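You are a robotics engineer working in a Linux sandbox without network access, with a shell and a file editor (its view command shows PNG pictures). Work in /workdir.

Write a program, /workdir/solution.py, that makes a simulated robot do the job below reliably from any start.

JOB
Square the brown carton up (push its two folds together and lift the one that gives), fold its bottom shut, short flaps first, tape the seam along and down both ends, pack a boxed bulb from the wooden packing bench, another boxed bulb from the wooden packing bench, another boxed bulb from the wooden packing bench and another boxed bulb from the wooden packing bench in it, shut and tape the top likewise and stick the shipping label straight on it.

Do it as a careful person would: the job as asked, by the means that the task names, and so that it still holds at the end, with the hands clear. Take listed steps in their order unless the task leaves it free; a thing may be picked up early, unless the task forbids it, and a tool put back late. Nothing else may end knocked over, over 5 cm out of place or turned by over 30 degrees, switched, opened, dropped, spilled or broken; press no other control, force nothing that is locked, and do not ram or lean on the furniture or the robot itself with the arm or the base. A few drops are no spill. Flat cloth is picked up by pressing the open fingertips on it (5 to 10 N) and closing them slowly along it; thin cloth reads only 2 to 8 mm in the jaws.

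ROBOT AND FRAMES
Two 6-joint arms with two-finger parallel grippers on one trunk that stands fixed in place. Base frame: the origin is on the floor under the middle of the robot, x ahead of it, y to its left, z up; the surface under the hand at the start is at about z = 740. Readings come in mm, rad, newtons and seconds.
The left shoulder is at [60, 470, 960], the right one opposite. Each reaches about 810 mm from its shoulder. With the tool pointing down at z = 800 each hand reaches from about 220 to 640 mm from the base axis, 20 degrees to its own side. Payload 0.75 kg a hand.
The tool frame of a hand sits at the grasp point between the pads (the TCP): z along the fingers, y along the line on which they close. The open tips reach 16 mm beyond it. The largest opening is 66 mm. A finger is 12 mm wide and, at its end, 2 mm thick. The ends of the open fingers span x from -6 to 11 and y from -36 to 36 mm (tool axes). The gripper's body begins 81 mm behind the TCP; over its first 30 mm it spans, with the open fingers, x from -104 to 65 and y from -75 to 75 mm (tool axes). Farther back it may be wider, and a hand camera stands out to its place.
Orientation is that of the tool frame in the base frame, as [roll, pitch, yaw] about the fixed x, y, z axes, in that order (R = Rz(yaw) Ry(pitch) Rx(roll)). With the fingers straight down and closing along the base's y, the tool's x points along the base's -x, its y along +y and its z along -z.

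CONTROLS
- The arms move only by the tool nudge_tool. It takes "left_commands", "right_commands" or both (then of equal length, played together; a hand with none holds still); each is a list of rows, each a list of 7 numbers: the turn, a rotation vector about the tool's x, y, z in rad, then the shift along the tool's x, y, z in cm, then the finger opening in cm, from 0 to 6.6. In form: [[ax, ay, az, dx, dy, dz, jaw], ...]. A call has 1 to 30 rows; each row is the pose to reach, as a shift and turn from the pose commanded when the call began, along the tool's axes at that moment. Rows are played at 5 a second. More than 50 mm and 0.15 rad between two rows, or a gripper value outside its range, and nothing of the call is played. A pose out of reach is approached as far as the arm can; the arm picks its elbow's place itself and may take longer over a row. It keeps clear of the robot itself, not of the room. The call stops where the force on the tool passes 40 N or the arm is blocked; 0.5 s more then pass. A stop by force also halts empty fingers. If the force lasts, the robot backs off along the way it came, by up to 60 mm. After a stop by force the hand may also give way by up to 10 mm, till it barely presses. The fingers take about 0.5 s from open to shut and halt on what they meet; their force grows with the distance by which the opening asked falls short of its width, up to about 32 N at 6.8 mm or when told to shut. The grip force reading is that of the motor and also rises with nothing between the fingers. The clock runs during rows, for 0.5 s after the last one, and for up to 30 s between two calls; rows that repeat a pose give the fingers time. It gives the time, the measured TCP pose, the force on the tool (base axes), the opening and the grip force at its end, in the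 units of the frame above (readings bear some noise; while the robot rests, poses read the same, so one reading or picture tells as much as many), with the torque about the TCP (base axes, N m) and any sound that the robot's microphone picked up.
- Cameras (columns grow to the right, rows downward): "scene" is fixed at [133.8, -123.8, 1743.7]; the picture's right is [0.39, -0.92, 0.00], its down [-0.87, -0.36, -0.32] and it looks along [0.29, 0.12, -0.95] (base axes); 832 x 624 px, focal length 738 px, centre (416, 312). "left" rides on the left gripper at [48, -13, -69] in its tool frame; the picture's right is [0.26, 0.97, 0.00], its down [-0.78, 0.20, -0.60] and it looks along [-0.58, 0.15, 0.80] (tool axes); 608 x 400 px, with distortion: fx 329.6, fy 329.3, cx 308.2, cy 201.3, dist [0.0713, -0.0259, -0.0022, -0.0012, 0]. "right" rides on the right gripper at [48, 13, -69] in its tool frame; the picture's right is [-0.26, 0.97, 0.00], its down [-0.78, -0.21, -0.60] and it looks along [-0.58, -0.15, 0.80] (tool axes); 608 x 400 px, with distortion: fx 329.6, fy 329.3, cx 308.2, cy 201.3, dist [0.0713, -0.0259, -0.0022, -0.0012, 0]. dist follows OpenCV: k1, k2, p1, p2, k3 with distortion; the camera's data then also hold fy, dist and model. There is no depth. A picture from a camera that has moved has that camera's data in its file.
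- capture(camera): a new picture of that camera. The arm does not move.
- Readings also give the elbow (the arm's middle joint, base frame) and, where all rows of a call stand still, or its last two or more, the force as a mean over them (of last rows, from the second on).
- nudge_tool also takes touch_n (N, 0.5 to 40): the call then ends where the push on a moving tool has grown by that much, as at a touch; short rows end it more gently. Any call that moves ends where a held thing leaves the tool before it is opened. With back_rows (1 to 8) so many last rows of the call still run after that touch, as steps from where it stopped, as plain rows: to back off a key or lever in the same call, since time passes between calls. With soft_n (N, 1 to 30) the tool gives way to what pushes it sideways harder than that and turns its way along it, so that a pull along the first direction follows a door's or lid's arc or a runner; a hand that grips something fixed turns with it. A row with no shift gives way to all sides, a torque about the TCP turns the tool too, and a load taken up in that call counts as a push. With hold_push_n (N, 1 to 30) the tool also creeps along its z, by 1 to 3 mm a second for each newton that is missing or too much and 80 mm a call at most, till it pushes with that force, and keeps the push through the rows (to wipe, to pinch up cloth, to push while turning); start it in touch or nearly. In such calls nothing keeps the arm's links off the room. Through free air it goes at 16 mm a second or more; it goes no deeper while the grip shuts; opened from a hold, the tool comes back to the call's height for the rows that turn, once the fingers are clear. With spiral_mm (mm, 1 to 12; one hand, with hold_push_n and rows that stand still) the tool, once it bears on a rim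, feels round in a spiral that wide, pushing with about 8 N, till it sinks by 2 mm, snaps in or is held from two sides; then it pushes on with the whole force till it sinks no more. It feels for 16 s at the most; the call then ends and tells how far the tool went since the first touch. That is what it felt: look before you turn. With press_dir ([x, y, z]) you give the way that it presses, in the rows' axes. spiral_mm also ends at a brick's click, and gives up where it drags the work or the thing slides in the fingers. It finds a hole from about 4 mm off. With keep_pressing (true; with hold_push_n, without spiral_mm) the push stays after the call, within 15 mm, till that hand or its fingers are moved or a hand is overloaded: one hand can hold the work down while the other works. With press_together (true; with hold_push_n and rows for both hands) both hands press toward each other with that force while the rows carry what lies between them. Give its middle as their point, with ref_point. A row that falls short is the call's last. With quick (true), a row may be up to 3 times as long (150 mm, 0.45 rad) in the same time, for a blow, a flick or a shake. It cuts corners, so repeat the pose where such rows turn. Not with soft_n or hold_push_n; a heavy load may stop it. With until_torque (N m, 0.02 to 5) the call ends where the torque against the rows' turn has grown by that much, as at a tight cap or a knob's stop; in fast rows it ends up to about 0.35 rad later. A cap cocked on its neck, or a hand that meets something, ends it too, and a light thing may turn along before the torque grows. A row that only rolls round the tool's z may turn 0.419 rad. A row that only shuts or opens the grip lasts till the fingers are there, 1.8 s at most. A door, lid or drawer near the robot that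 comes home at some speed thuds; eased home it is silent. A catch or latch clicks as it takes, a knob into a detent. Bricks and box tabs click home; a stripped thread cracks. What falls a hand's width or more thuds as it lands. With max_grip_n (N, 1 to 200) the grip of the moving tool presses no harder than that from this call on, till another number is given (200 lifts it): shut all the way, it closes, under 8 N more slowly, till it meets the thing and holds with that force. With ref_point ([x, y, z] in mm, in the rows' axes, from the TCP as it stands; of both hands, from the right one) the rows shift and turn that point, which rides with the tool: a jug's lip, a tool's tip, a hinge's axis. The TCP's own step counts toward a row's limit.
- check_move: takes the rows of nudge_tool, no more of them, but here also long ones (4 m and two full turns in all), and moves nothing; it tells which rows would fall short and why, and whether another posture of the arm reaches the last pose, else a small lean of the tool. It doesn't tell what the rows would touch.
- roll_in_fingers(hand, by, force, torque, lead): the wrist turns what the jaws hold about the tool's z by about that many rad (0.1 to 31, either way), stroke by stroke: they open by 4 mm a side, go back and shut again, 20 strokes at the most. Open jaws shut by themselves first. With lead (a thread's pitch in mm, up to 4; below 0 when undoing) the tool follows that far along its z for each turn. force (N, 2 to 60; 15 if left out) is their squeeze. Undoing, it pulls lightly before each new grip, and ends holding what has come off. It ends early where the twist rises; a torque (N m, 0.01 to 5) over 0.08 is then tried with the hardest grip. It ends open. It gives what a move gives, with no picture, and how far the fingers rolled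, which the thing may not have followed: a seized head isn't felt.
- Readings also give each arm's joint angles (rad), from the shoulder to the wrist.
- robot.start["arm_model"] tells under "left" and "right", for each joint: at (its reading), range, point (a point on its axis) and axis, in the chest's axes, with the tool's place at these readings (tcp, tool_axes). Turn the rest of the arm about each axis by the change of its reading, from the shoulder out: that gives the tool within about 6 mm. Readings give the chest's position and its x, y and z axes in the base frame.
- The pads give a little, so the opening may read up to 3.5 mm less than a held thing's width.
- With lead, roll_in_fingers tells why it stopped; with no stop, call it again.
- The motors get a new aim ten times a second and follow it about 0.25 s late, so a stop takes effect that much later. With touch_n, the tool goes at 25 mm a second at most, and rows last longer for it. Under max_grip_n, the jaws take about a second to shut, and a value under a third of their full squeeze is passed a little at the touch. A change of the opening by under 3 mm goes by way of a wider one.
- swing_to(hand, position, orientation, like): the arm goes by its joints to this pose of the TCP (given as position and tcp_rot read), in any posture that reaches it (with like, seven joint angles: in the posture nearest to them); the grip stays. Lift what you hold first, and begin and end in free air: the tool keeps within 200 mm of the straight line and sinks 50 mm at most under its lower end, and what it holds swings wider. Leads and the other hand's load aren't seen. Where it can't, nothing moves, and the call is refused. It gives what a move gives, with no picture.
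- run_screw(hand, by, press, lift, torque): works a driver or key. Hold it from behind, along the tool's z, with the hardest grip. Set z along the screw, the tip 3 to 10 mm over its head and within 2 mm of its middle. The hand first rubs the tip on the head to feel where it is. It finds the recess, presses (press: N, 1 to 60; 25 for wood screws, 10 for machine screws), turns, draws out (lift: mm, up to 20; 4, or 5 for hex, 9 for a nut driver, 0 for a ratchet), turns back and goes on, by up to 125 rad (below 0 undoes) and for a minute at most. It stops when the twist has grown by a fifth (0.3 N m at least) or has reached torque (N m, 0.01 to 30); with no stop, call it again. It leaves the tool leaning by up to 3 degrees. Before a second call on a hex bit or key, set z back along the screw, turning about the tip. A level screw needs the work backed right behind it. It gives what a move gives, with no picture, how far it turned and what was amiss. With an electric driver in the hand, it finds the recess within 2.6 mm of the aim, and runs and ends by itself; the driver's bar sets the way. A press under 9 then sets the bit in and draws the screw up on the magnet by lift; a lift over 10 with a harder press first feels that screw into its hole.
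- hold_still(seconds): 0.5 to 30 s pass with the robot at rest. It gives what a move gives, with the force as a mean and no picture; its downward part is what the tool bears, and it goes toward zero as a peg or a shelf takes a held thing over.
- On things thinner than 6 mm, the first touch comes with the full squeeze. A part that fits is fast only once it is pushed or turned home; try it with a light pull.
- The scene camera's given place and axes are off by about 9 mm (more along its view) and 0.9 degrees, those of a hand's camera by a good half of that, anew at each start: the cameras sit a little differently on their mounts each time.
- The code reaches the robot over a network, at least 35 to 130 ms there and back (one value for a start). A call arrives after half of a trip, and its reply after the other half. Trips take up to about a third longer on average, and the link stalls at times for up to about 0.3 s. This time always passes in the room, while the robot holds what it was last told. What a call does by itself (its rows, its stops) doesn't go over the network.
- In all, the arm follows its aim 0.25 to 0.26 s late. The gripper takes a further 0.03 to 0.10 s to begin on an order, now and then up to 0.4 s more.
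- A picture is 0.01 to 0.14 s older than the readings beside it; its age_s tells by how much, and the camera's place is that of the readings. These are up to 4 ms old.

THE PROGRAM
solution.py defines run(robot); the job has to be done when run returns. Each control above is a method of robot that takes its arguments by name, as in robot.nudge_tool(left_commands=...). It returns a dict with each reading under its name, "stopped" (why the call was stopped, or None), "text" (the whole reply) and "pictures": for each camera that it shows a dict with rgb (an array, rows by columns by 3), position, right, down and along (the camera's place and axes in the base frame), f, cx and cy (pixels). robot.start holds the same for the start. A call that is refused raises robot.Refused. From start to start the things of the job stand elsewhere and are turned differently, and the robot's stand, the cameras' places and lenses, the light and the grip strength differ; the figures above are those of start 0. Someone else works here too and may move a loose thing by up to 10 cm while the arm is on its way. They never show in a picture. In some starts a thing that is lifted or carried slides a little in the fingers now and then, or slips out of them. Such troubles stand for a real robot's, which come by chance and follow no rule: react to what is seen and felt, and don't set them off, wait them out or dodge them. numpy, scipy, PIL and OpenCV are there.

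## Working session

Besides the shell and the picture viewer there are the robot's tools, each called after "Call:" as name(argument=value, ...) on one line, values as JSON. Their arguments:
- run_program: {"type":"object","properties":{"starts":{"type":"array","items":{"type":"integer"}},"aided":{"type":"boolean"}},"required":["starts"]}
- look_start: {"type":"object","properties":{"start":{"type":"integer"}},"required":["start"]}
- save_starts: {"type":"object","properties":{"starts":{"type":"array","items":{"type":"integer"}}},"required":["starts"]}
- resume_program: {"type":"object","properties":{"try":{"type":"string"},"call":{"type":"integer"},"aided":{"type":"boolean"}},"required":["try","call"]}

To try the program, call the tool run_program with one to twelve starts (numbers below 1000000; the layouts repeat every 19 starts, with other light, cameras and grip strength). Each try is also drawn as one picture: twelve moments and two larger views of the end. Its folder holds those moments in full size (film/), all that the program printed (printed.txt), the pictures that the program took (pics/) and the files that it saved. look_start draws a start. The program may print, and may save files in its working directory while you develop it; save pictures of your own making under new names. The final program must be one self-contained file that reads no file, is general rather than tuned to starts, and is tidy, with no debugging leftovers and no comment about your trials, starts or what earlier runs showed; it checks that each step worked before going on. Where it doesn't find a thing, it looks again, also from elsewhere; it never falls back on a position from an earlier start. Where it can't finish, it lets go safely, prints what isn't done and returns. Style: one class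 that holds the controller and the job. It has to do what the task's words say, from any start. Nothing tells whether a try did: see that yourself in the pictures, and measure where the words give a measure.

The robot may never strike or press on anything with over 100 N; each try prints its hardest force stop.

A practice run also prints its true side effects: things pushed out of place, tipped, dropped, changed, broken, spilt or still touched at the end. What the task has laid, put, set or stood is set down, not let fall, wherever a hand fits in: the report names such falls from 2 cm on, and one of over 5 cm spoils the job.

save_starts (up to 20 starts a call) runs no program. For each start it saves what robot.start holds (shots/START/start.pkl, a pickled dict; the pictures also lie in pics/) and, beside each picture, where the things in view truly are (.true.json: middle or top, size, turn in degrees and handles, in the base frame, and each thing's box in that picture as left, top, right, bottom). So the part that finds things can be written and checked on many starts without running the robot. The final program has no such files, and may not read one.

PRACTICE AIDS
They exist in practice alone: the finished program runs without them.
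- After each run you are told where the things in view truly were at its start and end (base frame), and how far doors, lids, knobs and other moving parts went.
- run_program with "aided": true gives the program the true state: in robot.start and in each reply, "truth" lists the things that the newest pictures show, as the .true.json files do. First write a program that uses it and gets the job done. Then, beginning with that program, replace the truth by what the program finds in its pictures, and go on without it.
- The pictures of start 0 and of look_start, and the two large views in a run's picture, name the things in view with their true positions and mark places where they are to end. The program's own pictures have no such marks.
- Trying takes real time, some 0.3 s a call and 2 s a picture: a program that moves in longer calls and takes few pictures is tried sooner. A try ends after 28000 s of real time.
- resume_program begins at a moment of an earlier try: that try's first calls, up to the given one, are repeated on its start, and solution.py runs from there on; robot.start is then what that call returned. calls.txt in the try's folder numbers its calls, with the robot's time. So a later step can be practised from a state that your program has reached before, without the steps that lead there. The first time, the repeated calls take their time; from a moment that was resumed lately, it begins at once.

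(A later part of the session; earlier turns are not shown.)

View /tmp/m.png

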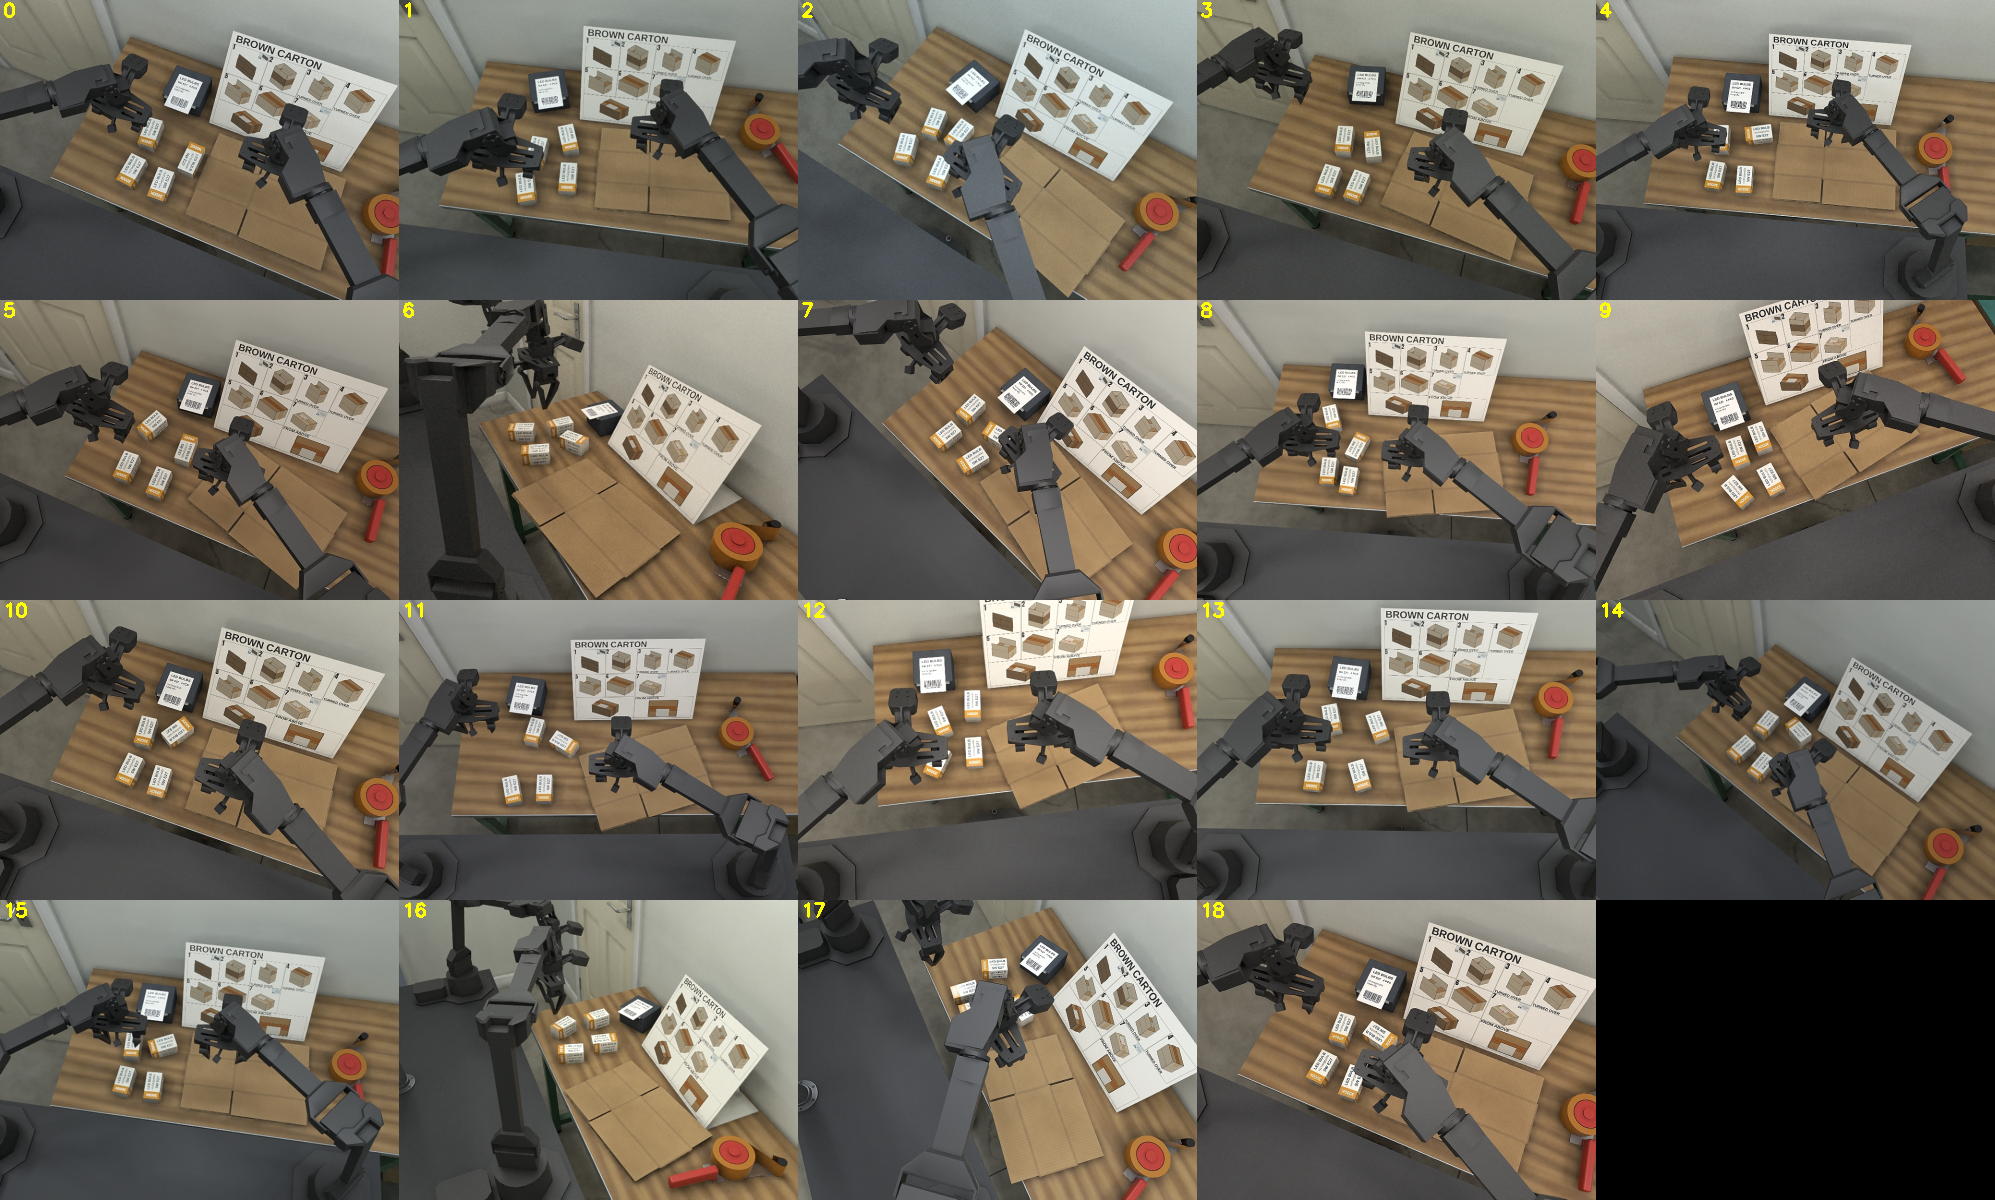

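```bash
cd /workdir/src; wc -l *.py; cat b.sh; cat a_head.py b_ctrl.py
```

```text
  198 a_head.py
  129 b_ctrl.py
  246 d_job.py
  130 f_tape.py
   52 g_label.py
  139 h.py
   26 t1.py
   19 t2.py
    5 t3.py
  944 total
#!/bin/bash
cd /workdir/src; cat a_head.py $(ls a_[i-z]*.py 2>/dev/null) b_ctrl.py $(ls c_*.py 2>/dev/null) d_job.py f_tape.py $(ls g_*.py 2>/dev/null) h.py "$@" > ../solution.py; python3 -m py_compile ../solution.py
"""Set up a folding carton with two arms, pack four boxed bulbs, tape it and label it.

Lengths are in mm, forces in N. Poses are 4 x 4 matrices in the base frame. Joint angles are
in rad, other angles in degrees.
"""
import cv2
import numpy as np
from scipy.ndimage import map_coordinates, maximum_filter
from scipy.optimize import least_squares
from scipy.spatial.transform import Rotation

X, Y, Z = np.eye(3)
HANDS = ("left", "right")
SIDE = {"left": 1, "right": -1}

# The arms: links, joint ranges, and how the soft joints give way.
LINKS = np.array([[0, 0, 0], [59.55, 0, 300], [0, 0, 200], [0, 0, 100], [0, 0, 104.7], [0, 0, 95]])
JOINT_LOW = np.array([-3.054, -1.815, 0.035, -3.054, -1.832, -3.054])
JOINT_HIGH = np.array([3.054, 1.221, 3.106, 3.054, 2.199, 3.054])
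STIFFNESS = np.array([68, 265, 200, 36, 65, 12.0])  # N m / rad
FRICTION = np.array([3, 11, 7.5, 4, 4, 3]) / 1000  # rad by which a joint trails its aim
SAG = np.array([0, 15, 12, 80, 25, 0]) / 1000  # rad for each m of gravity's lever
FINGERTIP = 16
OPEN = 66

# Where the hand cameras sit on the tools; the pictures' data give the same.
CAMERA_AT = np.array([48, -13, -69])
CAMERA_AXES = np.array([[0.26, 0.97, 0], [-0.78, 0.2, -0.6], [-0.58, 0.15, 0.8]])

# The things. A carton's frame lies in the middle of its walls: y along the seam, z up.
BENCH = 740
HALF = np.array([80, 120, 56])
FLAP = 80
CARD = 3.5
BULB = np.array([44, 24, 24])
GUN_WEIGHT = 3.7
GUN_MASS_CENTRE = np.array([-105, 50, 0])  # from the roller: x to the nose, y to the roll's side
ROLLER_RADIUS = 11.5
GUN_HANG = 68
HANDLE_PLAY = 6.3  # how far a push on the roller turns the handle in the fingers
TOP = 58  # the shut flaps' outer face
FLOOR = -50  # the inner face of the shut bottom
TAPE_LEG = 55
LABEL = np.array([57, 38])
LABEL_PINCH = 12
LABEL_PITCH = 28

# Forces.
SQUEEZE = 8
WALL_PRESS = 6
TOP_PRESS = 8


class Mishap(Exception):
    """A step did not go as it should."""


def unit(v):
    return np.asarray(v, float) / np.linalg.norm(v)


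def sin(degrees):
    return np.sin(np.radians(degrees))


def cos(degrees):
    return np.cos(np.radians(degrees))


def from_rotvec(v):
    return cv2.Rodrigues(np.asarray(v, float))[0]


def to_rotvec(R):
    return Rotation.from_matrix(R).as_rotvec()


def turn(axis, degrees):
    return from_rotvec(unit(axis) * np.radians(degrees))


def aim(z, x):
    """The rotation with this z axis and its x axis as near to x as can be."""
    z = unit(z)
    x = unit(x - z * (x @ z))
    return np.column_stack([x, np.cross(z, x), z])


DOWN = aim(-Z, -X)


def pose(p=(0, 0, 0), R=np.eye(3)):
    T = np.eye(4)
    T[:3, :3], T[:3, 3] = R, p
    return T


def flat(x, y, z, yaw):
    return pose([x, y, z], turn(Z, yaw))


def yaw_of(T):
    return np.degrees(np.arctan2(-T[0, 1], T[1, 1]))


def wrap(angle, period=360):
    return (angle + period / 2) % period - period / 2


def inverse(T):
    return pose(-T[:3, :3].T @ T[:3, 3], T[:3, :3].T)


def place(T, points):
    return np.asarray(points, float) @ T[:3, :3].T + T[:3, 3]


def shifted(T, by):
    return pose(T[:3, 3] + by, T[:3, :3])


def apart(A, B):
    """Distance and angle (rad) between two poses."""
    return np.linalg.norm(A[:3, 3] - B[:3, 3]), np.linalg.norm(to_rotvec(A[:3, :3].T @ B[:3, :3]))


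def blend(A, B, t):
    R = A[:3, :3] @ from_rotvec(to_rotvec(A[:3, :3].T @ B[:3, :3]) * t)
    return pose(A[:3, 3] + (B[:3, 3] - A[:3, 3]) * t, R)


def tips_at(point, R):
    """The tool pose that has the middle of the fingertips at this point."""
    return pose(np.asarray(point, float) - FINGERTIP * R[:, 2], R)


def goal(T, force=(0, 0, 0), jaw=None, point=None):
    """A tool pose, the force that the tool exerts there (at point, else the TCP), and the jaw."""
    lever = np.zeros(3) if point is None else (point - T[:3, 3]) / 1000
    return T, np.r_[force, np.cross(lever, force)], jaw


def forward(hand, q):
    """The tool pose at these joint angles, and each joint's place and axis."""
    roll = -SIDE[hand] * Z
    T = pose([60, 470 * SIDE[hand], 960])
    points, axes = [], []
    for angle, axis, link in zip(q, (roll, Y, Y, roll, Y, roll), LINKS):
        points.append(T[:3, 3])
        axes.append(T[:3, :3] @ axis)
        R = from_rotvec(axis * angle)
        T = T @ pose(R @ link, R)
    return T, np.array(points), np.array(axes)


def solve(hand, T, margin=0.0):
    """The joint angles for a tool pose, with the wrist bent forward; None if out of reach."""
    side = SIDE[hand]
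    wrist = T[:3, 3] - LINKS[4:, 2].sum() * T[:3, 2] - [60, 470 * side, 960]
    upper, fore, crank = np.linalg.norm(LINKS[1]), 300, np.arctan2(LINKS[1, 0], LINKS[1, 2])
    bend = (wrist @ wrist - upper ** 2 - fore ** 2) / (2 * upper * fore)
    if abs(bend) > 1:
        return None
    bend, heading = np.arccos(bend), np.arctan2(wrist[1], wrist[0])
    lift = np.arctan2(np.hypot(*wrist[:2]), wrist[2]) - crank
    lift -= np.arctan2(fore * np.sin(bend), upper + fore * np.cos(bend))
    M = (from_rotvec(Z * heading) @ from_rotvec(Y * (lift + bend + crank))).T @ T[:3, :3]
    q = np.array([-side * heading, lift, bend + crank, -side * np.arctan2(M[1, 2], M[0, 2]),
                  np.arccos(np.clip(M[2, 2], -1, 1)), -side * np.arctan2(M[2, 1], -M[2, 0])])
    fits = (q > JOINT_LOW + margin).all() and (q < JOINT_HIGH - margin).all()
    return q if fits and bend > 2 * margin and q[4] > margin else None


def camera_on(hand):
    """The pose of a hand's camera in its tool frame."""
    mirror = np.array([1, SIDE[hand], 1])
    return pose(CAMERA_AT * mirror, aim(CAMERA_AXES[2] * mirror, CAMERA_AXES[0] * mirror * SIDE[hand]))


def viewpoint(hand, eye, target):
    """A tool pose in reach that puts the camera at eye, looking at target, as level as can be."""
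    level = aim(target - eye, np.cross(Z, target - eye))
    for roll in sorted(range(-180, 180, 15), key=abs):
        T = pose(eye, level @ turn(Z, roll)) @ inverse(camera_on(hand))
        if solve(hand, T, 0.1) is not None:
            return T
    raise Mishap("a viewpoint is out of reach")


def bulb_grasp(lean, back):
    """The tool's pose in a bulb's frame: leaning along the bulb, and back from its middle that way."""
    return pose([-back, 0, BULB[2] - 7], aim(X * sin(lean) - Z * cos(lean), X))


def gun_grasp(hang):
    """The tool's pose in the gun's frame when the nose hangs down from the fingers by this angle."""
    return pose([-218, 34, -11], turn(Y, -hang) @ aim(-Z, X)) @ pose(-9 * Z)


class Packer:
    """The controller of both arms and the job."""

    def __init__(self, robot):
        self.robot = robot
        self.reply = robot.start
        self.offset = {h: np.zeros(6) for h in HANDS}  # true minus read joint angles
        self.mount = {c: np.eye(4) for c in (*HANDS, "scene")}  # each camera's true place on its mount
        self.slack = {h: np.zeros(6) for h in HANDS}  # the side from which friction holds each joint
        self.load = {h: None for h in HANDS}  # weight and centre of what a hand carries
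        self.jaw = {h: OPEN for h in HANDS}
        self.sent, self.target, self.angles = {}, {}, {}
        self.heard = []

    # ------------------------------------------------------------------ the arms

    def read_pose(self, hand):
        R = Rotation.from_euler("xyz", self.reply[hand + "_tcp_rot"]).as_matrix()
        return pose(self.reply[hand + "_position"], R)

    def read_angles(self, hand):
        q = solve(hand, self.read_pose(hand))
        return np.delete(self.reply[hand + "_joint angles"], 2) if q is None else q

    def tool(self, hand):
        """Where the tool truly is."""
        return forward(hand, self.read_angles(hand) + self.offset[hand])[0]

    def aimed(self, hand):
        return self.target[hand][0]

    def opening(self, hand):
        return self.reply[hand + "_opening"]

    def synchronise(self, hand):
        """Command the pose in which the arm stands, so that the commanded pose is known again."""
        q = self.read_angles(hand) + self.offset[hand]
        self.angles[hand], self.slack[hand] = q, np.zeros(6)
        self.target[hand] = goal(forward(hand, q)[0])
        self.sent[hand] = T = self.command(hand, q, np.zeros(6))
        self.reply = self.robot.swing_to(
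            hand=hand, position=T[:3, 3].tolist(), like=list(self.reply[hand + "_joint angles"]),
            orientation=Rotation.from_matrix(T[:3, :3]).as_euler("xyz").tolist())

    def command(self, hand, q, wrench):
        """The pose to command so that the soft joints come to q and the tool exerts the wrench."""
        T, points, axes = forward(hand, q)
        if self.load[hand] is not None:
            weight, centre = self.load[hand]
            wrench = wrench + goal(T, weight * Z, point=place(T, centre))[1]
        torque = np.cross(axes, T[:3, 3] - points) @ wrench[:3] / 1000 + axes @ wrench[3:]
        lever = np.zeros(6)
        for mass, joints in ((points[2], 2), (points[4], 4), (place(T, -100 * Z), 6)):
            lever[:joints] += (np.cross(mass - points, -Z) * axes).sum(1)[:joints] / 1000
        self.slack[hand] = np.clip(self.slack[hand] + (q - self.angles[hand]) / 0.004, -1, 1)
        self.angles[hand] = q
        lead = torque / STIFFNESS + FRICTION * self.slack[hand] - SAG * lever
        return forward(hand, q - self.offset[hand] + lead)[0]

    def play(self, steps, **options):
        """Play steps, each a goal for every moving hand, five a second."""
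        hands = list(steps[0])
        angles = [{h: solve(h, step[h][0]) for h in hands} for step in steps]
        if any(q is None for step in angles for q in step.values()):
            raise Mishap("a pose is out of reach")
        rows, last = [], self.sent
        for step, q in zip(steps, angles):
            poses = {h: self.command(h, q[h], step[h][1]) for h in hands}
            self.target.update(step)
            self.jaw.update({h: step[h][2] for h in hands if step[h][2] is not None})
            count = int(max(max(np.divide(apart(last[h], poses[h]), (48, 0.145))) for h in hands)) + 1
            rows += [{h: (blend(last[h], poses[h], (k + 1) / count), self.jaw[h]) for h in hands}
                     for k in range(count)]
            last = poses
        for first in range(0, len(rows), 30):
            if not self.send(rows[first:first + 30], options):
                for hand in hands:
                    self.synchronise(hand)
                raise Mishap("the arm was stopped")

    def send(self, rows, options):
        commands = {}
        for hand in rows[0]:
            steps = [(inverse(self.sent[hand]) @ row[hand][0], row[hand][1]) for row in rows]
            commands[hand + "_commands"] = [
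                np.r_[to_rotvec(D[:3, :3]), D[:3, 3] / 10, jaw / 10].tolist() for D, jaw in steps]
            self.sent[hand] = rows[-1][hand][0]
        self.reply = self.robot.nudge_tool(**commands, **options)
        self.heard += [line for line in self.reply["text"].splitlines() if "heard: " in line]
        return not self.reply["stopped"] and "hand out of reach" not in self.reply["text"]

    def follow(self, waypoints, speed=170, spin=0.55, **options):
        """Go in straight lines through waypoints, each a pose or goal for every moving hand."""
        steps, last = [], self.target
        for waypoint in waypoints:
            goals = {h: g if isinstance(g, tuple) else goal(g) for h, g in waypoint.items()}
            seconds = max(max(*np.divide(apart(last[h][0], g[0]), (speed, spin)),
                              np.linalg.norm(g[1][:3] - last[h][1][:3]) / 15) for h, g in goals.items())
            count = max(1, int(np.ceil(seconds * 5)))
            steps += [{h: (blend(last[h][0], T, t), last[h][1] + (wrench - last[h][1]) * t, jaw)
                       for h, (T, wrench, jaw) in goals.items()} for t in np.arange(1, count + 1) / count]
            last = goals
        return self.play(steps, **options)

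    def move(self, hand, *goals, **options):
        return self.follow([{hand: g} for g in goals], **options)

    def together(self, *makers, **options):
        """Move both hands; each maker gives the next goal of a hand."""
        return self.follow([{h: make(h) for h in HANDS} for make in makers], **options)

    def swing(self, poses, jaw=None, pace=1):
        """Take hands to their poses joint by joint, through free air."""
        ends = {h: solve(h, T) for h, T in poses.items()}
        if any(q is None for q in ends.values()):
            raise Mishap("a pose is out of reach")
        count = max(2, int(max(np.abs(q - self.angles[h]).max() for h, q in ends.items()) / 0.15))
        return self.follow([{h: goal(forward(h, self.angles[h] + (q - self.angles[h]) * t)[0], jaw=jaw)
                             for h, q in ends.items()} for t in np.arange(1, count + 1) / count],
                           speed=230 * pace, spin=0.7 * pace)

    def grip(self, hand, jaw, force=200):
        self.play([{hand: (*self.target[hand][:2], jaw)}] * 3, max_grip_n=force)
        return self.opening(hand)

    def wait(self, seconds):
        self.reply = self.robot.hold_still(seconds=seconds)
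```

```bash
cd /workdir/src; cat d_job.py
```

```text
    # ------------------------------------------------------------------ places on the bench

    def park(self, *hands):
        self.swing({h: pose([300, 420 * SIDE[h], 1000], DOWN) for h in hands or HANDS})

    def watch(self, target, hands=HANDS):
        """Draw the hands back to either side, their cameras on the target."""
        self.swing({h: viewpoint(h, np.r_[target[:2] + [-50, 370 * SIDE[h]], 1100], target) for h in hands}, OPEN)

    def work_spot(self, height):
        """Where both hands reach all round the carton."""
        return flat(0.5 * self.near_edge + 258, 15, self.bench + height, 0)

    def station(self, height):
        """Where the gun can reach down both ends of the carton."""
        return flat(0.55 * self.near_edge + 228, -215, self.bench + height, 46)

    # ------------------------------------------------------------------ the bulbs

    def bulb_grasps(self, bulb, leans):
        """The ways in reach to take a bulb, plainest first: the tool's pose and its hold on the bulb."""
        ways = []
        for lean, back in leans:
            for twist in (0, 180, 12, -12, 192, 168):
                grasp = bulb @ pose(R=turn(Z, twist)) @ bulb_grasp(lean, back)
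                if all(solve("left", shifted(grasp, up * Z), 0.08) is not None for up in (0, 75)):
                    cost = lean + 2 * abs(wrap(twist, 180)) + 5 * grasp[1, 0] + 5 * grasp[0, 0]
                    ways.append((cost, grasp, bulb_grasp(lean, back)))
        if not ways:
            raise Mishap("a bulb is out of reach")
        return min(ways, key=lambda way: way[0])[1:]

    def pick_bulb(self, index, leans):
        grasp, hold = self.bulb_grasps(self.bulbs[index], leans)
        self.swing({"left": shifted(grasp, 75 * Z)}, OPEN)
        self.move("left", grasp, speed=90)
        if not 42 < self.grip("left", 0, 8) < 52:
            raise Mishap("the bulb is not in the fingers")
        self.move("left", shifted(grasp, 75 * Z), speed=120)
        return hold

    def set_aside(self, index):
        """Move a bulb to a row at the bench's left end, out of the carton's way."""
        others = [bulb for k, bulb in enumerate(self.bulbs) if k != index]
        slots = [flat(self.near_edge + x, self.left_end - 55, self.bulbs[index][2, 3], 90) for x in range(40, 300, 4)]
        outlines = np.vstack([place(bulb, BULB * [[u, v, 0] for u in (-1, 0, 1) for v in (-1, 1)]) for bulb in others])
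        free = [slot for slot in slots if (np.abs(place(inverse(slot), outlines))[:, :2] > [54, 49]).any(1).all()]
        if not free:
            raise Mishap("there is no room for a bulb")
        hold = self.pick_bulb(index, [(lean, lean / 2) for lean in range(0, 36, 7)])
        down = free[0] @ pose(R=turn(Z, 180)) @ hold
        self.swing({"left": shifted(down, 75 * Z)})
        self.move("left", shifted(down, 12 * Z), speed=120)
        self.move("left", down, speed=30)
        self.grip("left", 62)
        self.move("left", shifted(down, 75 * Z))
        self.bulbs[index] = free[0]

    def pack_bulb(self, index, end, side):
        """Set a bulb down in one quarter of the carton, the hand tilted to stay between the flaps."""
        tilt = 15
        hold = self.pick_bulb(index, [(20 if end < 0 else 0, 8)])
        rest = FLOOR + BULB[2] * (cos(tilt) + sin(tilt))

        def inside(y, z, lean=0):
            R = turn(X, -lean) @ turn(Y, -side * tilt) @ turn(Z, end * 90)
            return self.carton @ pose([side * 32, y, z], R) @ hold

        way = [inside(50, 195, 15), inside(end * 54, 85), inside(end * 54, rest + 12)]
        self.move("left", shifted(self.aimed("left"), 150 * Z))
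        self.swing({"left": way[0]})
        self.move("left", *way[1:], speed=80)
        self.move("left", inside(end * 54, rest - 1), speed=30)
        self.grip("left", OPEN)
        self.move("left", *way[::-1], speed=100)
        self.move("left", shifted(way[0], 150 * Y))

    # ------------------------------------------------------------------ squaring the carton up

    def on_fold(self, hand, blank, gap=0, force=0, up=0):
        """The goal of a hand whose shut fingertips stand on the bench against its fold of the blank."""
        side = SIDE[hand]
        R = aim([0, -sin(42), -cos(42)], X) if hand == "left" else aim([0, sin(12), -cos(12)], -X)
        push = [0, -side * force, -1.5 * (gap == up == 0)]
        return goal(blank @ tips_at([0, side * (2 * HALF[0] + 43 + gap), 1 + up], R), blank[:3, :3] @ push, 0)

    def square(self):
        """Take the blank between its folds, slide it into the clear, and raise it to a tube."""
        lying = self.blank
        blank = flat(self.near_edge + 145, min(90, self.left_end - 250) - 200, self.bench, 0)

        def folds(blank, gap=0, force=0, up=0):
            return lambda h: self.on_fold(h, blank, gap, force, up)

        def raised(angle, force):
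            """The right hand's goal at the fold that swings up about the lower layer's crease."""
            R = turn(Y, -np.interp(angle, [30, 85], [0, 28])) @ turn(X, np.interp(angle, [20, 85], [12, -18])) @ DOWN
            fold = np.array([0, -40 - 160 * cos(angle), 7 + 160 * sin(angle)])
            return goal(blank @ pose(fold - R @ [0, 7, 4], R), force, 0)

        def across(angle):
            force = np.interp(angle, [0, 12, 40, 90], [18, 18, 10, 8])
            force = force * unit([0, 240 + 160 * cos(angle), -160 * sin(angle)])
            return {"left": self.on_fold("left", blank, force=force[1]), "right": raised(angle, force - Z)}

        self.swing({h: folds(lying, 16, up=90)(h)[0] for h in HANDS}, 0)
        self.together(folds(lying, 16, up=12), speed=100)
        self.together(folds(lying, 14), folds(lying), folds(lying, force=6), speed=25)
        self.together(folds(blank, force=6), speed=60, spin=0.15)
        self.together(folds(blank, force=17))
        self.note_state()
        self.follow([across(angle) for angle in (3, 6, 10, 15)], speed=20)
        self.note_state()
        self.follow([across(angle) for angle in range(20, 91, 10)], speed=45)
        self.follow([{"left": self.on_fold("left", blank), "right": raised(92, [0, 4, -10])}])
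        self.move("left", self.on_fold("left", blank, 30, up=10), self.on_fold("left", blank, 100, up=130), speed=90)
        self.note_state()
        self.move("right", *[raised(angle, [0, 3, np.interp(angle, [90, 130], [-10, -6])])
                             for angle in range(100, 131, 10)], speed=50)
        self.wait(3)
        self.note_state()
        self.move("right", *[raised(angle, [0, 0, -2]) for angle in range(120, 69, -10)], speed=60)
        self.move("right", shifted(self.aimed("right"), [0, -60, 50]))
        self.carton = blank @ pose([0, 80, HALF[0] + 2], turn(Y, -90))

    # ------------------------------------------------------------------ moving the carton

    def on_end_wall(self, hand, carton, hold, gap=0, force=0):
        """The goal of a hand whose open fingertips press on its end wall of the carton."""
        spot, lean, pitch, camera = hold
        out = SIDE[hand] * Y
        R = aim(-out * cos(pitch) - lean * sin(pitch), camera * lean)
        point = spot + out * (HALF[1] + CARD / 2 + 6 * sin(pitch) + gap)
        return goal(carton @ tips_at(point, R), carton[:3, :3] @ -out * force, OPEN)

    def carry(self, path, hold):
        """Clamp the carton between the hands by its end walls and take it along a path of poses."""
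        def hands(carton, gap=0, force=0, up=0):
            return lambda h: self.on_end_wall(h, shifted(carton, up * Z), hold, gap, force)

        self.swing({h: hands(path[0], 35, up=70)(h)[0] for h in HANDS}, jaw=OPEN)
        self.together(hands(path[0], 20))
        self.together(hands(path[0], 2), hands(path[0], 0, SQUEEZE), speed=40)
        self.together(*[hands(carton, 0, SQUEEZE) for carton in path[1:-1]], speed=100, spin=0.45)
        self.together(hands(path[-1], 0, SQUEEZE, -2), hands(path[-1], 0, 0, -1), hands(path[-1], 15), speed=30)
        self.together(hands(path[-1], 20), hands(path[-1], 35, up=70))
        self.carton = path[-1]

    def shift_carton(self, to):
        start = self.carton
        path = [shifted(blend(start, to, t), 14 * Z) for t in np.linspace(0, 1, 5)]
        self.carry([start, *path, to], (32 * Z, Z, 62, -1))

    def roll_carton(self, below, above):
        """Give the carton a quarter turn away from the robot, in the air, to the work spot.

        below and above tell how far it extends from its middle along its own z.
        """
        start = self.carton
        corners = np.array([[x, 0, z] for x in (-HALF[0] - 2, HALF[0] + 2) for z in (-below, above)])
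        level = flat(0, 0, 0, yaw_of(start))[:3, :3].T @ start[:3, :3]
        end = self.work_spot(0) @ pose(R=turn(Y, 90) @ level)

        def standing(t, clearance):
            carton = blend(start, end, t)
            return shifted(carton, (self.bench + clearance - place(carton, corners)[:, 2].min()) * Z)

        # An untaped tube would shear shut unless both fingertips of a hand lie across its wall.
        spot, lean, pitch = (25 * Z, -X, 20) if below == above else (15 * unit(Z - X), unit(Z - X), 45)
        path = [start, *[standing(t, 18) for t in np.linspace(0, 1, 10)], standing(1, 0)]
        self.carry(path, (level.T @ spot, level.T @ lean, pitch, 1))

    # ------------------------------------------------------------------ the flaps

    def at_rim(self, hand, tip, far, roll=0, pitch=25, push=(0, 0, 0), jaw=OPEN):
        """The goal with one fingertip at tip (x, outward, above the short flaps' crease).

        The other finger lies on the carton's far (1) or near (-1) side of it, or rolled over it.
        """
        along = np.array([0, -SIDE[hand] * cos(pitch), -sin(pitch)])
        Q = turn(along, far * SIDE[hand] * roll)
        middle = np.array([tip[0], SIDE[hand] * tip[1], tip[2] + HALF[2] - 4]) + Q @ X * far * jaw / 2
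        return goal(self.carton @ tips_at(middle, Q @ aim(along, Z)), self.carton[:3, :3] @ push, jaw)

    def crease_flap(self, far):
        """Hold both short flaps down with one finger each and wrap a long flap over with the others."""
        def both(tip, roll=0, down=0, jaw=OPEN):
            return {h: self.at_rim(h, tip, far, roll, push=(0, 0, -down), jaw=jaw) for h in HANDS}

        def folding(angle):
            r = np.interp(angle, [30, 110], [62, 38])
            tip = far * 48, HALF[1] - r * sin(angle) + 4 * cos(angle), r * cos(angle) + 3 * sin(angle)
            return both(tip, down=np.interp(angle, [60, 110], [0, 4]))

        def wrapping(roll, jaw=OPEN):
            return both((far * (42 - roll / 5), 82, 8 * sin(roll) - 10), roll, 4, jaw)

        self.swing({h: g[0] for h, g in both((far * 48, 185, 85)).items()}, OPEN)
        if far < 0:
            self.follow([both((far * 48, 145, 55))])
            self.follow([folding(angle) for angle in range(0, 111, 10)], speed=60)
        else:
            self.follow([both((far * 48, 170, 55)), both((far * 48, 82, 30)), both((far * 46, 82, -8), down=4)], speed=80)
        self.note_state()
        self.follow([wrapping(25), wrapping(50)], spin=0.5)
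        self.play([wrapping(min(54 + 4.2 * k, 92), 61 - 5 * (k // 2)) for k in range(18)], max_grip_n=12)
        self.wait(5)
        self.note_state()
        self.play([wrapping(92, jaw) for jaw in np.repeat((30, 42, 54, OPEN), 2)], max_grip_n=200)
        self.follow([both((far * 22, 86, 24), 92), both((far * 22, 175, 36), 92), both((far * 22, 190, 70), 45)], speed=100)

    def press_flaps(self):
        """Press both long flaps flat for a while, so that they stay well over."""
        def pressing(hand, angle):
            far, r = -SIDE[hand], np.interp(angle, [30, 90], [62, 50])
            tip = far * (82 - r * sin(angle) + 3 * cos(angle)), 4, 4 + r * cos(angle) + 2 * sin(angle)
            force = np.interp(angle, [30, 60, 80, 90], [0, 5, 6, 10])
            return self.at_rim(hand, tip, far, pitch=45, push=-force * np.array([far * cos(angle), 0, sin(angle)]))

        def over(x, y):
            return lambda h: self.at_rim(h, (-SIDE[h] * x, y, 110), -SIDE[h], pitch=45)

        self.swing({h: over(75, 150)(h)[0] for h in HANDS}, OPEN)
        self.together(over(75, 4), lambda h: pressing(h, 10))
        self.follow([{h: pressing(h, angle) for h in HANDS} for angle in range(20, 91, 10)], speed=50)
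        self.wait(5)
        self.note_state()
        self.together(lambda h: pressing(h, 60), over(55, 10), over(55, 150), speed=120)

    def spread_flaps(self):
        """Bend the long flaps outward, so that the hand fits in between them."""
        def inside(x, z, out=0, force=0):
            def make(hand):
                side = SIDE[hand]
                R = aim([0, -side * cos(50), -sin(50)], -Z)
                return goal(self.carton @ tips_at([side * x, side * out, z], R), self.carton[:3, 0] * side * force, 0)
            return make

        self.swing({h: inside(55, 175, 120)(h)[0] for h in HANDS}, 0)
        self.together(inside(55, 165), inside(55, 120))
        self.together(*[inside(HALF[0] + 62 * sin(angle) - 5 * cos(angle), HALF[2] + 62 * cos(angle) + 3 * sin(angle),
                               force=angle / 30) for angle in range(0, 56, 11)], speed=50)
        self.wait(3)
        self.note_state()
        self.together(inside(95, 122), inside(70, 170), inside(60, 180, 120), speed=100)
```

```bash
cd /workdir/src; cat f_tape.py g_label.py
```

```text
    # ------------------------------------------------------------------ the tape gun

    def gun_arc(self, hang):
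        """Tool poses that raise the lying gun's handle about its nose, lift it off and draw it near.

        The nose is first dragged nearer where the arm would not reach, and the hand is twisted a
        little against the handle where the wrist would be at its stop.
        """
        nose, grip = pose([ROLLER_RADIUS, 0, -29]), place(self.held, 9 * Z)
        for drag in range(0, 181, 30):
            guns = [self.gun @ pose(-drag * X * (angle > 0)) @ nose @ pose(R=turn(Y, angle)) @ inverse(nose)
                    for angle in np.linspace(0, hang, 8)]
            points = [place(gun, grip) + 9 * Z for gun in guns]
            points += [points[-1] + 40 * Z, [self.near_edge + 110, min(points[-1][1], -560), points[-1][2] + 80]]
            for twist in sorted(range(-14, 15), key=abs):
                R = (self.gun @ gun_grasp(0))[:3, :3] @ turn(Z, twist)
                arc = [pose(p, R) for p in points]
                angles = [solve("right", T, 0.07) for T in arc]
                if all(q is not None and q[2] > 0.75 for q in angles) and np.ptp([q[5] for q in angles]) < 1:
                    return arc
        raise Mishap("the tape gun is out of reach")

    def take_gun(self):
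        self.held = gun_grasp(GUN_HANG)
        arc = self.gun_arc(GUN_HANG)
        self.swing({"right": shifted(arc[0], 130 * Z)}, jaw=50)
        self.move("right", arc[0], speed=80)
        self.grip("right", 0)
        self.load["right"] = GUN_WEIGHT / 2, np.zeros(3)
        self.move("right", *arc[1:-2], speed=80)
        self.load["right"] = GUN_WEIGHT, place(inverse(self.held), GUN_MASS_CENTRE)
        self.move("right", *arc[-2:], speed=100)

    def hang(self):
        return np.degrees(np.arctan2(self.held[0, 2], -self.held[2, 2]))

    def beside_carton(self):
        """Where the hanging gun has room to turn."""
        return pose([self.near_edge + 150, -550, self.bench + 150], self.upright_gun(0, 0, 90)[:3, :3])

    def settle_gun(self):
        """Hold the gun beside the carton and tilt the hand till the gun hangs as the wrist needs."""
        plumb = GUN_HANG - 10
        for attempt in range(6):
            self.swing({"right": self.beside_carton() @ gun_grasp(plumb)}, pace=0.7)
            self.wait(1)
            self.measure_gun()
            if 54 < self.hang() < 77:
                return
            plumb = np.clip(plumb + (9 if self.hang() < GUN_HANG else -9), 30, 80)
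        raise Mishap("the tape gun hangs askew in the fingers")

    def upright_gun(self, y, z, lean):
        """The gun with its roller at (y, z) in the carton's middle plane and its handle raised by lean."""
        return self.carton @ pose([-3, y, z], aim(-X, -Y * cos(lean) - Z * sin(lean)))

    def roller(self, y, z, lean, force=(0, 0), play=0):
        """The goal that has the roller at (y, z) in the carton's middle plane, pushing with force.

        A push turns the handle to one end of its play (-1 or 1), so the hand turns ahead by as much.
        """
        gun = self.upright_gun(y, z, lean)
        T, wrench, jaw = goal(gun @ self.held, self.carton[:3, 1:3] @ force, point=gun[:3, 3])
        return pose(T[:3, 3], turn(gun[:3, 2], HANDLE_PLAY * play) @ T[:3, :3]), wrench, jaw

    def on_top(self, x, y, heading, camera, up=0, force=0):
        """The goal of the left hand with its open fingertips on the shut flaps."""
        back = cos(heading) * X + sin(heading) * Y
        R = aim(-back * cos(37) - Z * sin(37), camera * Z)
        return goal(self.carton @ tips_at([x, y, TOP + 3 + up], R), -force * Z, OPEN)

    def hold_flaps(self):
        """Press both long flaps down with the left hand's open fingertips astride the seam."""
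        self.swing({"left": self.on_top(0, 70, 90, -1, 90)[0]}, OPEN)
        self.move("left", self.on_top(0, 70, 90, -1), self.on_top(0, 70, 90, -1, force=13), speed=45)

    def run_tape(self):
        """Roll one strip up the far end, along the seam and down the near end."""
        end, low, r = HALF[1] + CARD / 2, TOP - TAPE_LEG, ROLLER_RADIUS
        on_far, on_top, on_near = ((WALL_PRESS, 0), -1), ((0, -TOP_PRESS), -1), ((-WALL_PRESS, 0), 1)

        def roll(*waypoints, speed=25, spin=0.15):
            self.move("right", *[self.roller(*waypoint) for waypoint in waypoints], speed=speed, spin=spin)

        roll((-end - 40, TOP - 15, 90), speed=120)
        roll((-end - 25, low, 92), speed=70)
        roll((-end - r, low, 92), (-end - r, low, 92, *on_far))
        self.check()
        roll((-end - r, TOP - 14, 90, *on_far), (-end - r, TOP - 2, 80, *on_far))
        self.check()
        roll((-end - r + 2, TOP + 8, 76, (4.5, -0.5), -1), (-end - 3, TOP + r + 2, 74, (1, -1), -1),
             (-end + 8, TOP + r + 1, 74, (1, -2), -1), speed=10)
        self.check()
        roll((-end + 9, TOP + r, 74, *on_top), (-end + 15, TOP + r, 64, *on_top), speed=10)
        self.check(1)
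        roll((-70, TOP + r, 64, *on_top), speed=35)
        self.move("left", self.on_top(0, 70, 90, -1), self.on_top(0, 80, 90, -1, 75), speed=60)
        self.swing({"left": self.on_top(68, 92, 35, 1, 65)[0]})
        self.move("left", self.on_top(56, 74, 35, 1, 15), speed=80)
        self.move("left", self.on_top(56, 74, 35, 1), self.on_top(56, 74, 35, 1, force=12), speed=30)
        self.check(1)
        roll((end - 10, TOP + r, 64, *on_top), speed=35)
        self.check(1)
        roll((end, TOP + r, 64, *on_top), (end + 6, TOP + r - 2, 64, (0, -4), -1), speed=8)
        self.check()
        roll((end + r + 3, TOP + 2, 63, (0, 0), -1), (end + r + 5, TOP - 6, 56, (0, 0), 0.3), speed=30, spin=0.25)
        self.check()
        roll((end + r + 1, TOP - 15, 54, (-1, 0), 0.5), (end + r, TOP - 20, 52, *on_near), speed=12)
        self.check()
        roll((end + r, TOP - 30, 43, *on_near), (end + r, low, 40, *on_near))
        self.check()
        roll((end + r, low, 60, (-4.5, 0), 1), spin=0.2)
        self.check()
        roll((end + r + 12, low, 62), (end + r + 10, TOP + r + 12, 76), speed=50, spin=0.3)
        self.move("left", self.on_top(56, 74, 35, 1), self.on_top(56, 74, 35, 1, 60), speed=60)
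        self.park("left")
        roll((-end - 35, TOP + r + 20, 76), speed=150)
        self.move("right", self.beside_carton() @ self.held)

    def put_gun_back(self):
        """Set the gun's nose down where it lay, then lower the handle about it."""
        arc = self.gun_arc(self.hang())
        self.swing({"right": arc[-1]}, pace=0.7)
        self.move("right", arc[-2], speed=100)
        self.move("right", arc[-3], speed=50)
        self.load["right"] = GUN_WEIGHT / 2, np.zeros(3)
        self.move("right", *arc[-4::-1], speed=70)
        self.load["right"] = None
        self.grip("right", 50)
        self.move("right", shifted(arc[0], 130 * Z), speed=100)

    # ------------------------------------------------------------------ the label

    def on_label(self, label, along=0, up=0, jaw=None):
        """The left hand's goal with the label's near end between its fingertips."""
        R = aim(X * cos(LABEL_PITCH) - Z * sin(LABEL_PITCH), Y)
        return goal(label @ tips_at([LABEL_PINCH - LABEL[0] + along, 0, up], R), jaw=jaw)

    def take_label(self):
        """Lift the label's free end with one finger, pinch it and peel it off the feeder."""
        self.swing({"left": self.on_label(self.label, -45, 50)[0]}, 30)
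        self.move("left", self.on_label(self.label, -25), self.on_label(self.label), speed=50)
        self.move("left", self.on_label(self.label, 0, 2, 14), self.on_label(self.label, 2, 12, 8), speed=15)
        self.note_state()
        self.grip("left", 0)
        self.note_state()
        self.move("left", self.on_label(self.label, 12, 52), speed=30)
        self.move("left", self.on_label(self.label, 5, 130), speed=70)

    def stick_label(self):
        """Lay the label on a flap, far end first; hold it there while the fingers leave; press it on."""
        across = 35
        label = self.carton @ flat(across, 0, TOP, -90)

        def pressing(x, y, up=0, force=0):
            return self.on_top(across + x, y, 200, -1, up, force)

        def press(x, y):
            self.move("right", pressing(x, y, 14), speed=90)
            self.move("right", pressing(x, y), pressing(x, y, force=12), speed=30)

        self.swing({"left": self.on_label(label, 30, 125)[0], "right": pressing(-120, -90, 60)[0]})
        self.move("left", self.on_label(label, 31, 80), speed=60)
        self.note_state()
        self.move("left", self.on_label(label, 30, 68), speed=15)
        self.note_state()
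        self.move("left", *[self.on_label(label, 100 * (1 - cos(a)) + 2, 100 * sin(a)) for a in (35, 25, 15, 8)], speed=25)
        self.note_state()
        press(0, -19)
        self.note_state()
        self.grip("left", 14)
        self.note_state()
        self.move("left", self.on_label(label, -25, 22), speed=20)
        self.note_state()
        self.move("left", self.on_label(label, -70, 70), speed=80)
        self.note_state()
        self.park("left")
        spots = (0, -19), (22, -14), (22, 20), (-26, 12), (-26, -22), (0, 17)
        for last, spot in zip(spots, spots[1:]):
            self.move("right", pressing(*last, 14), speed=60)
            press(*spot)
        self.move("right", pressing(*spots[-1], 70), speed=80)
```

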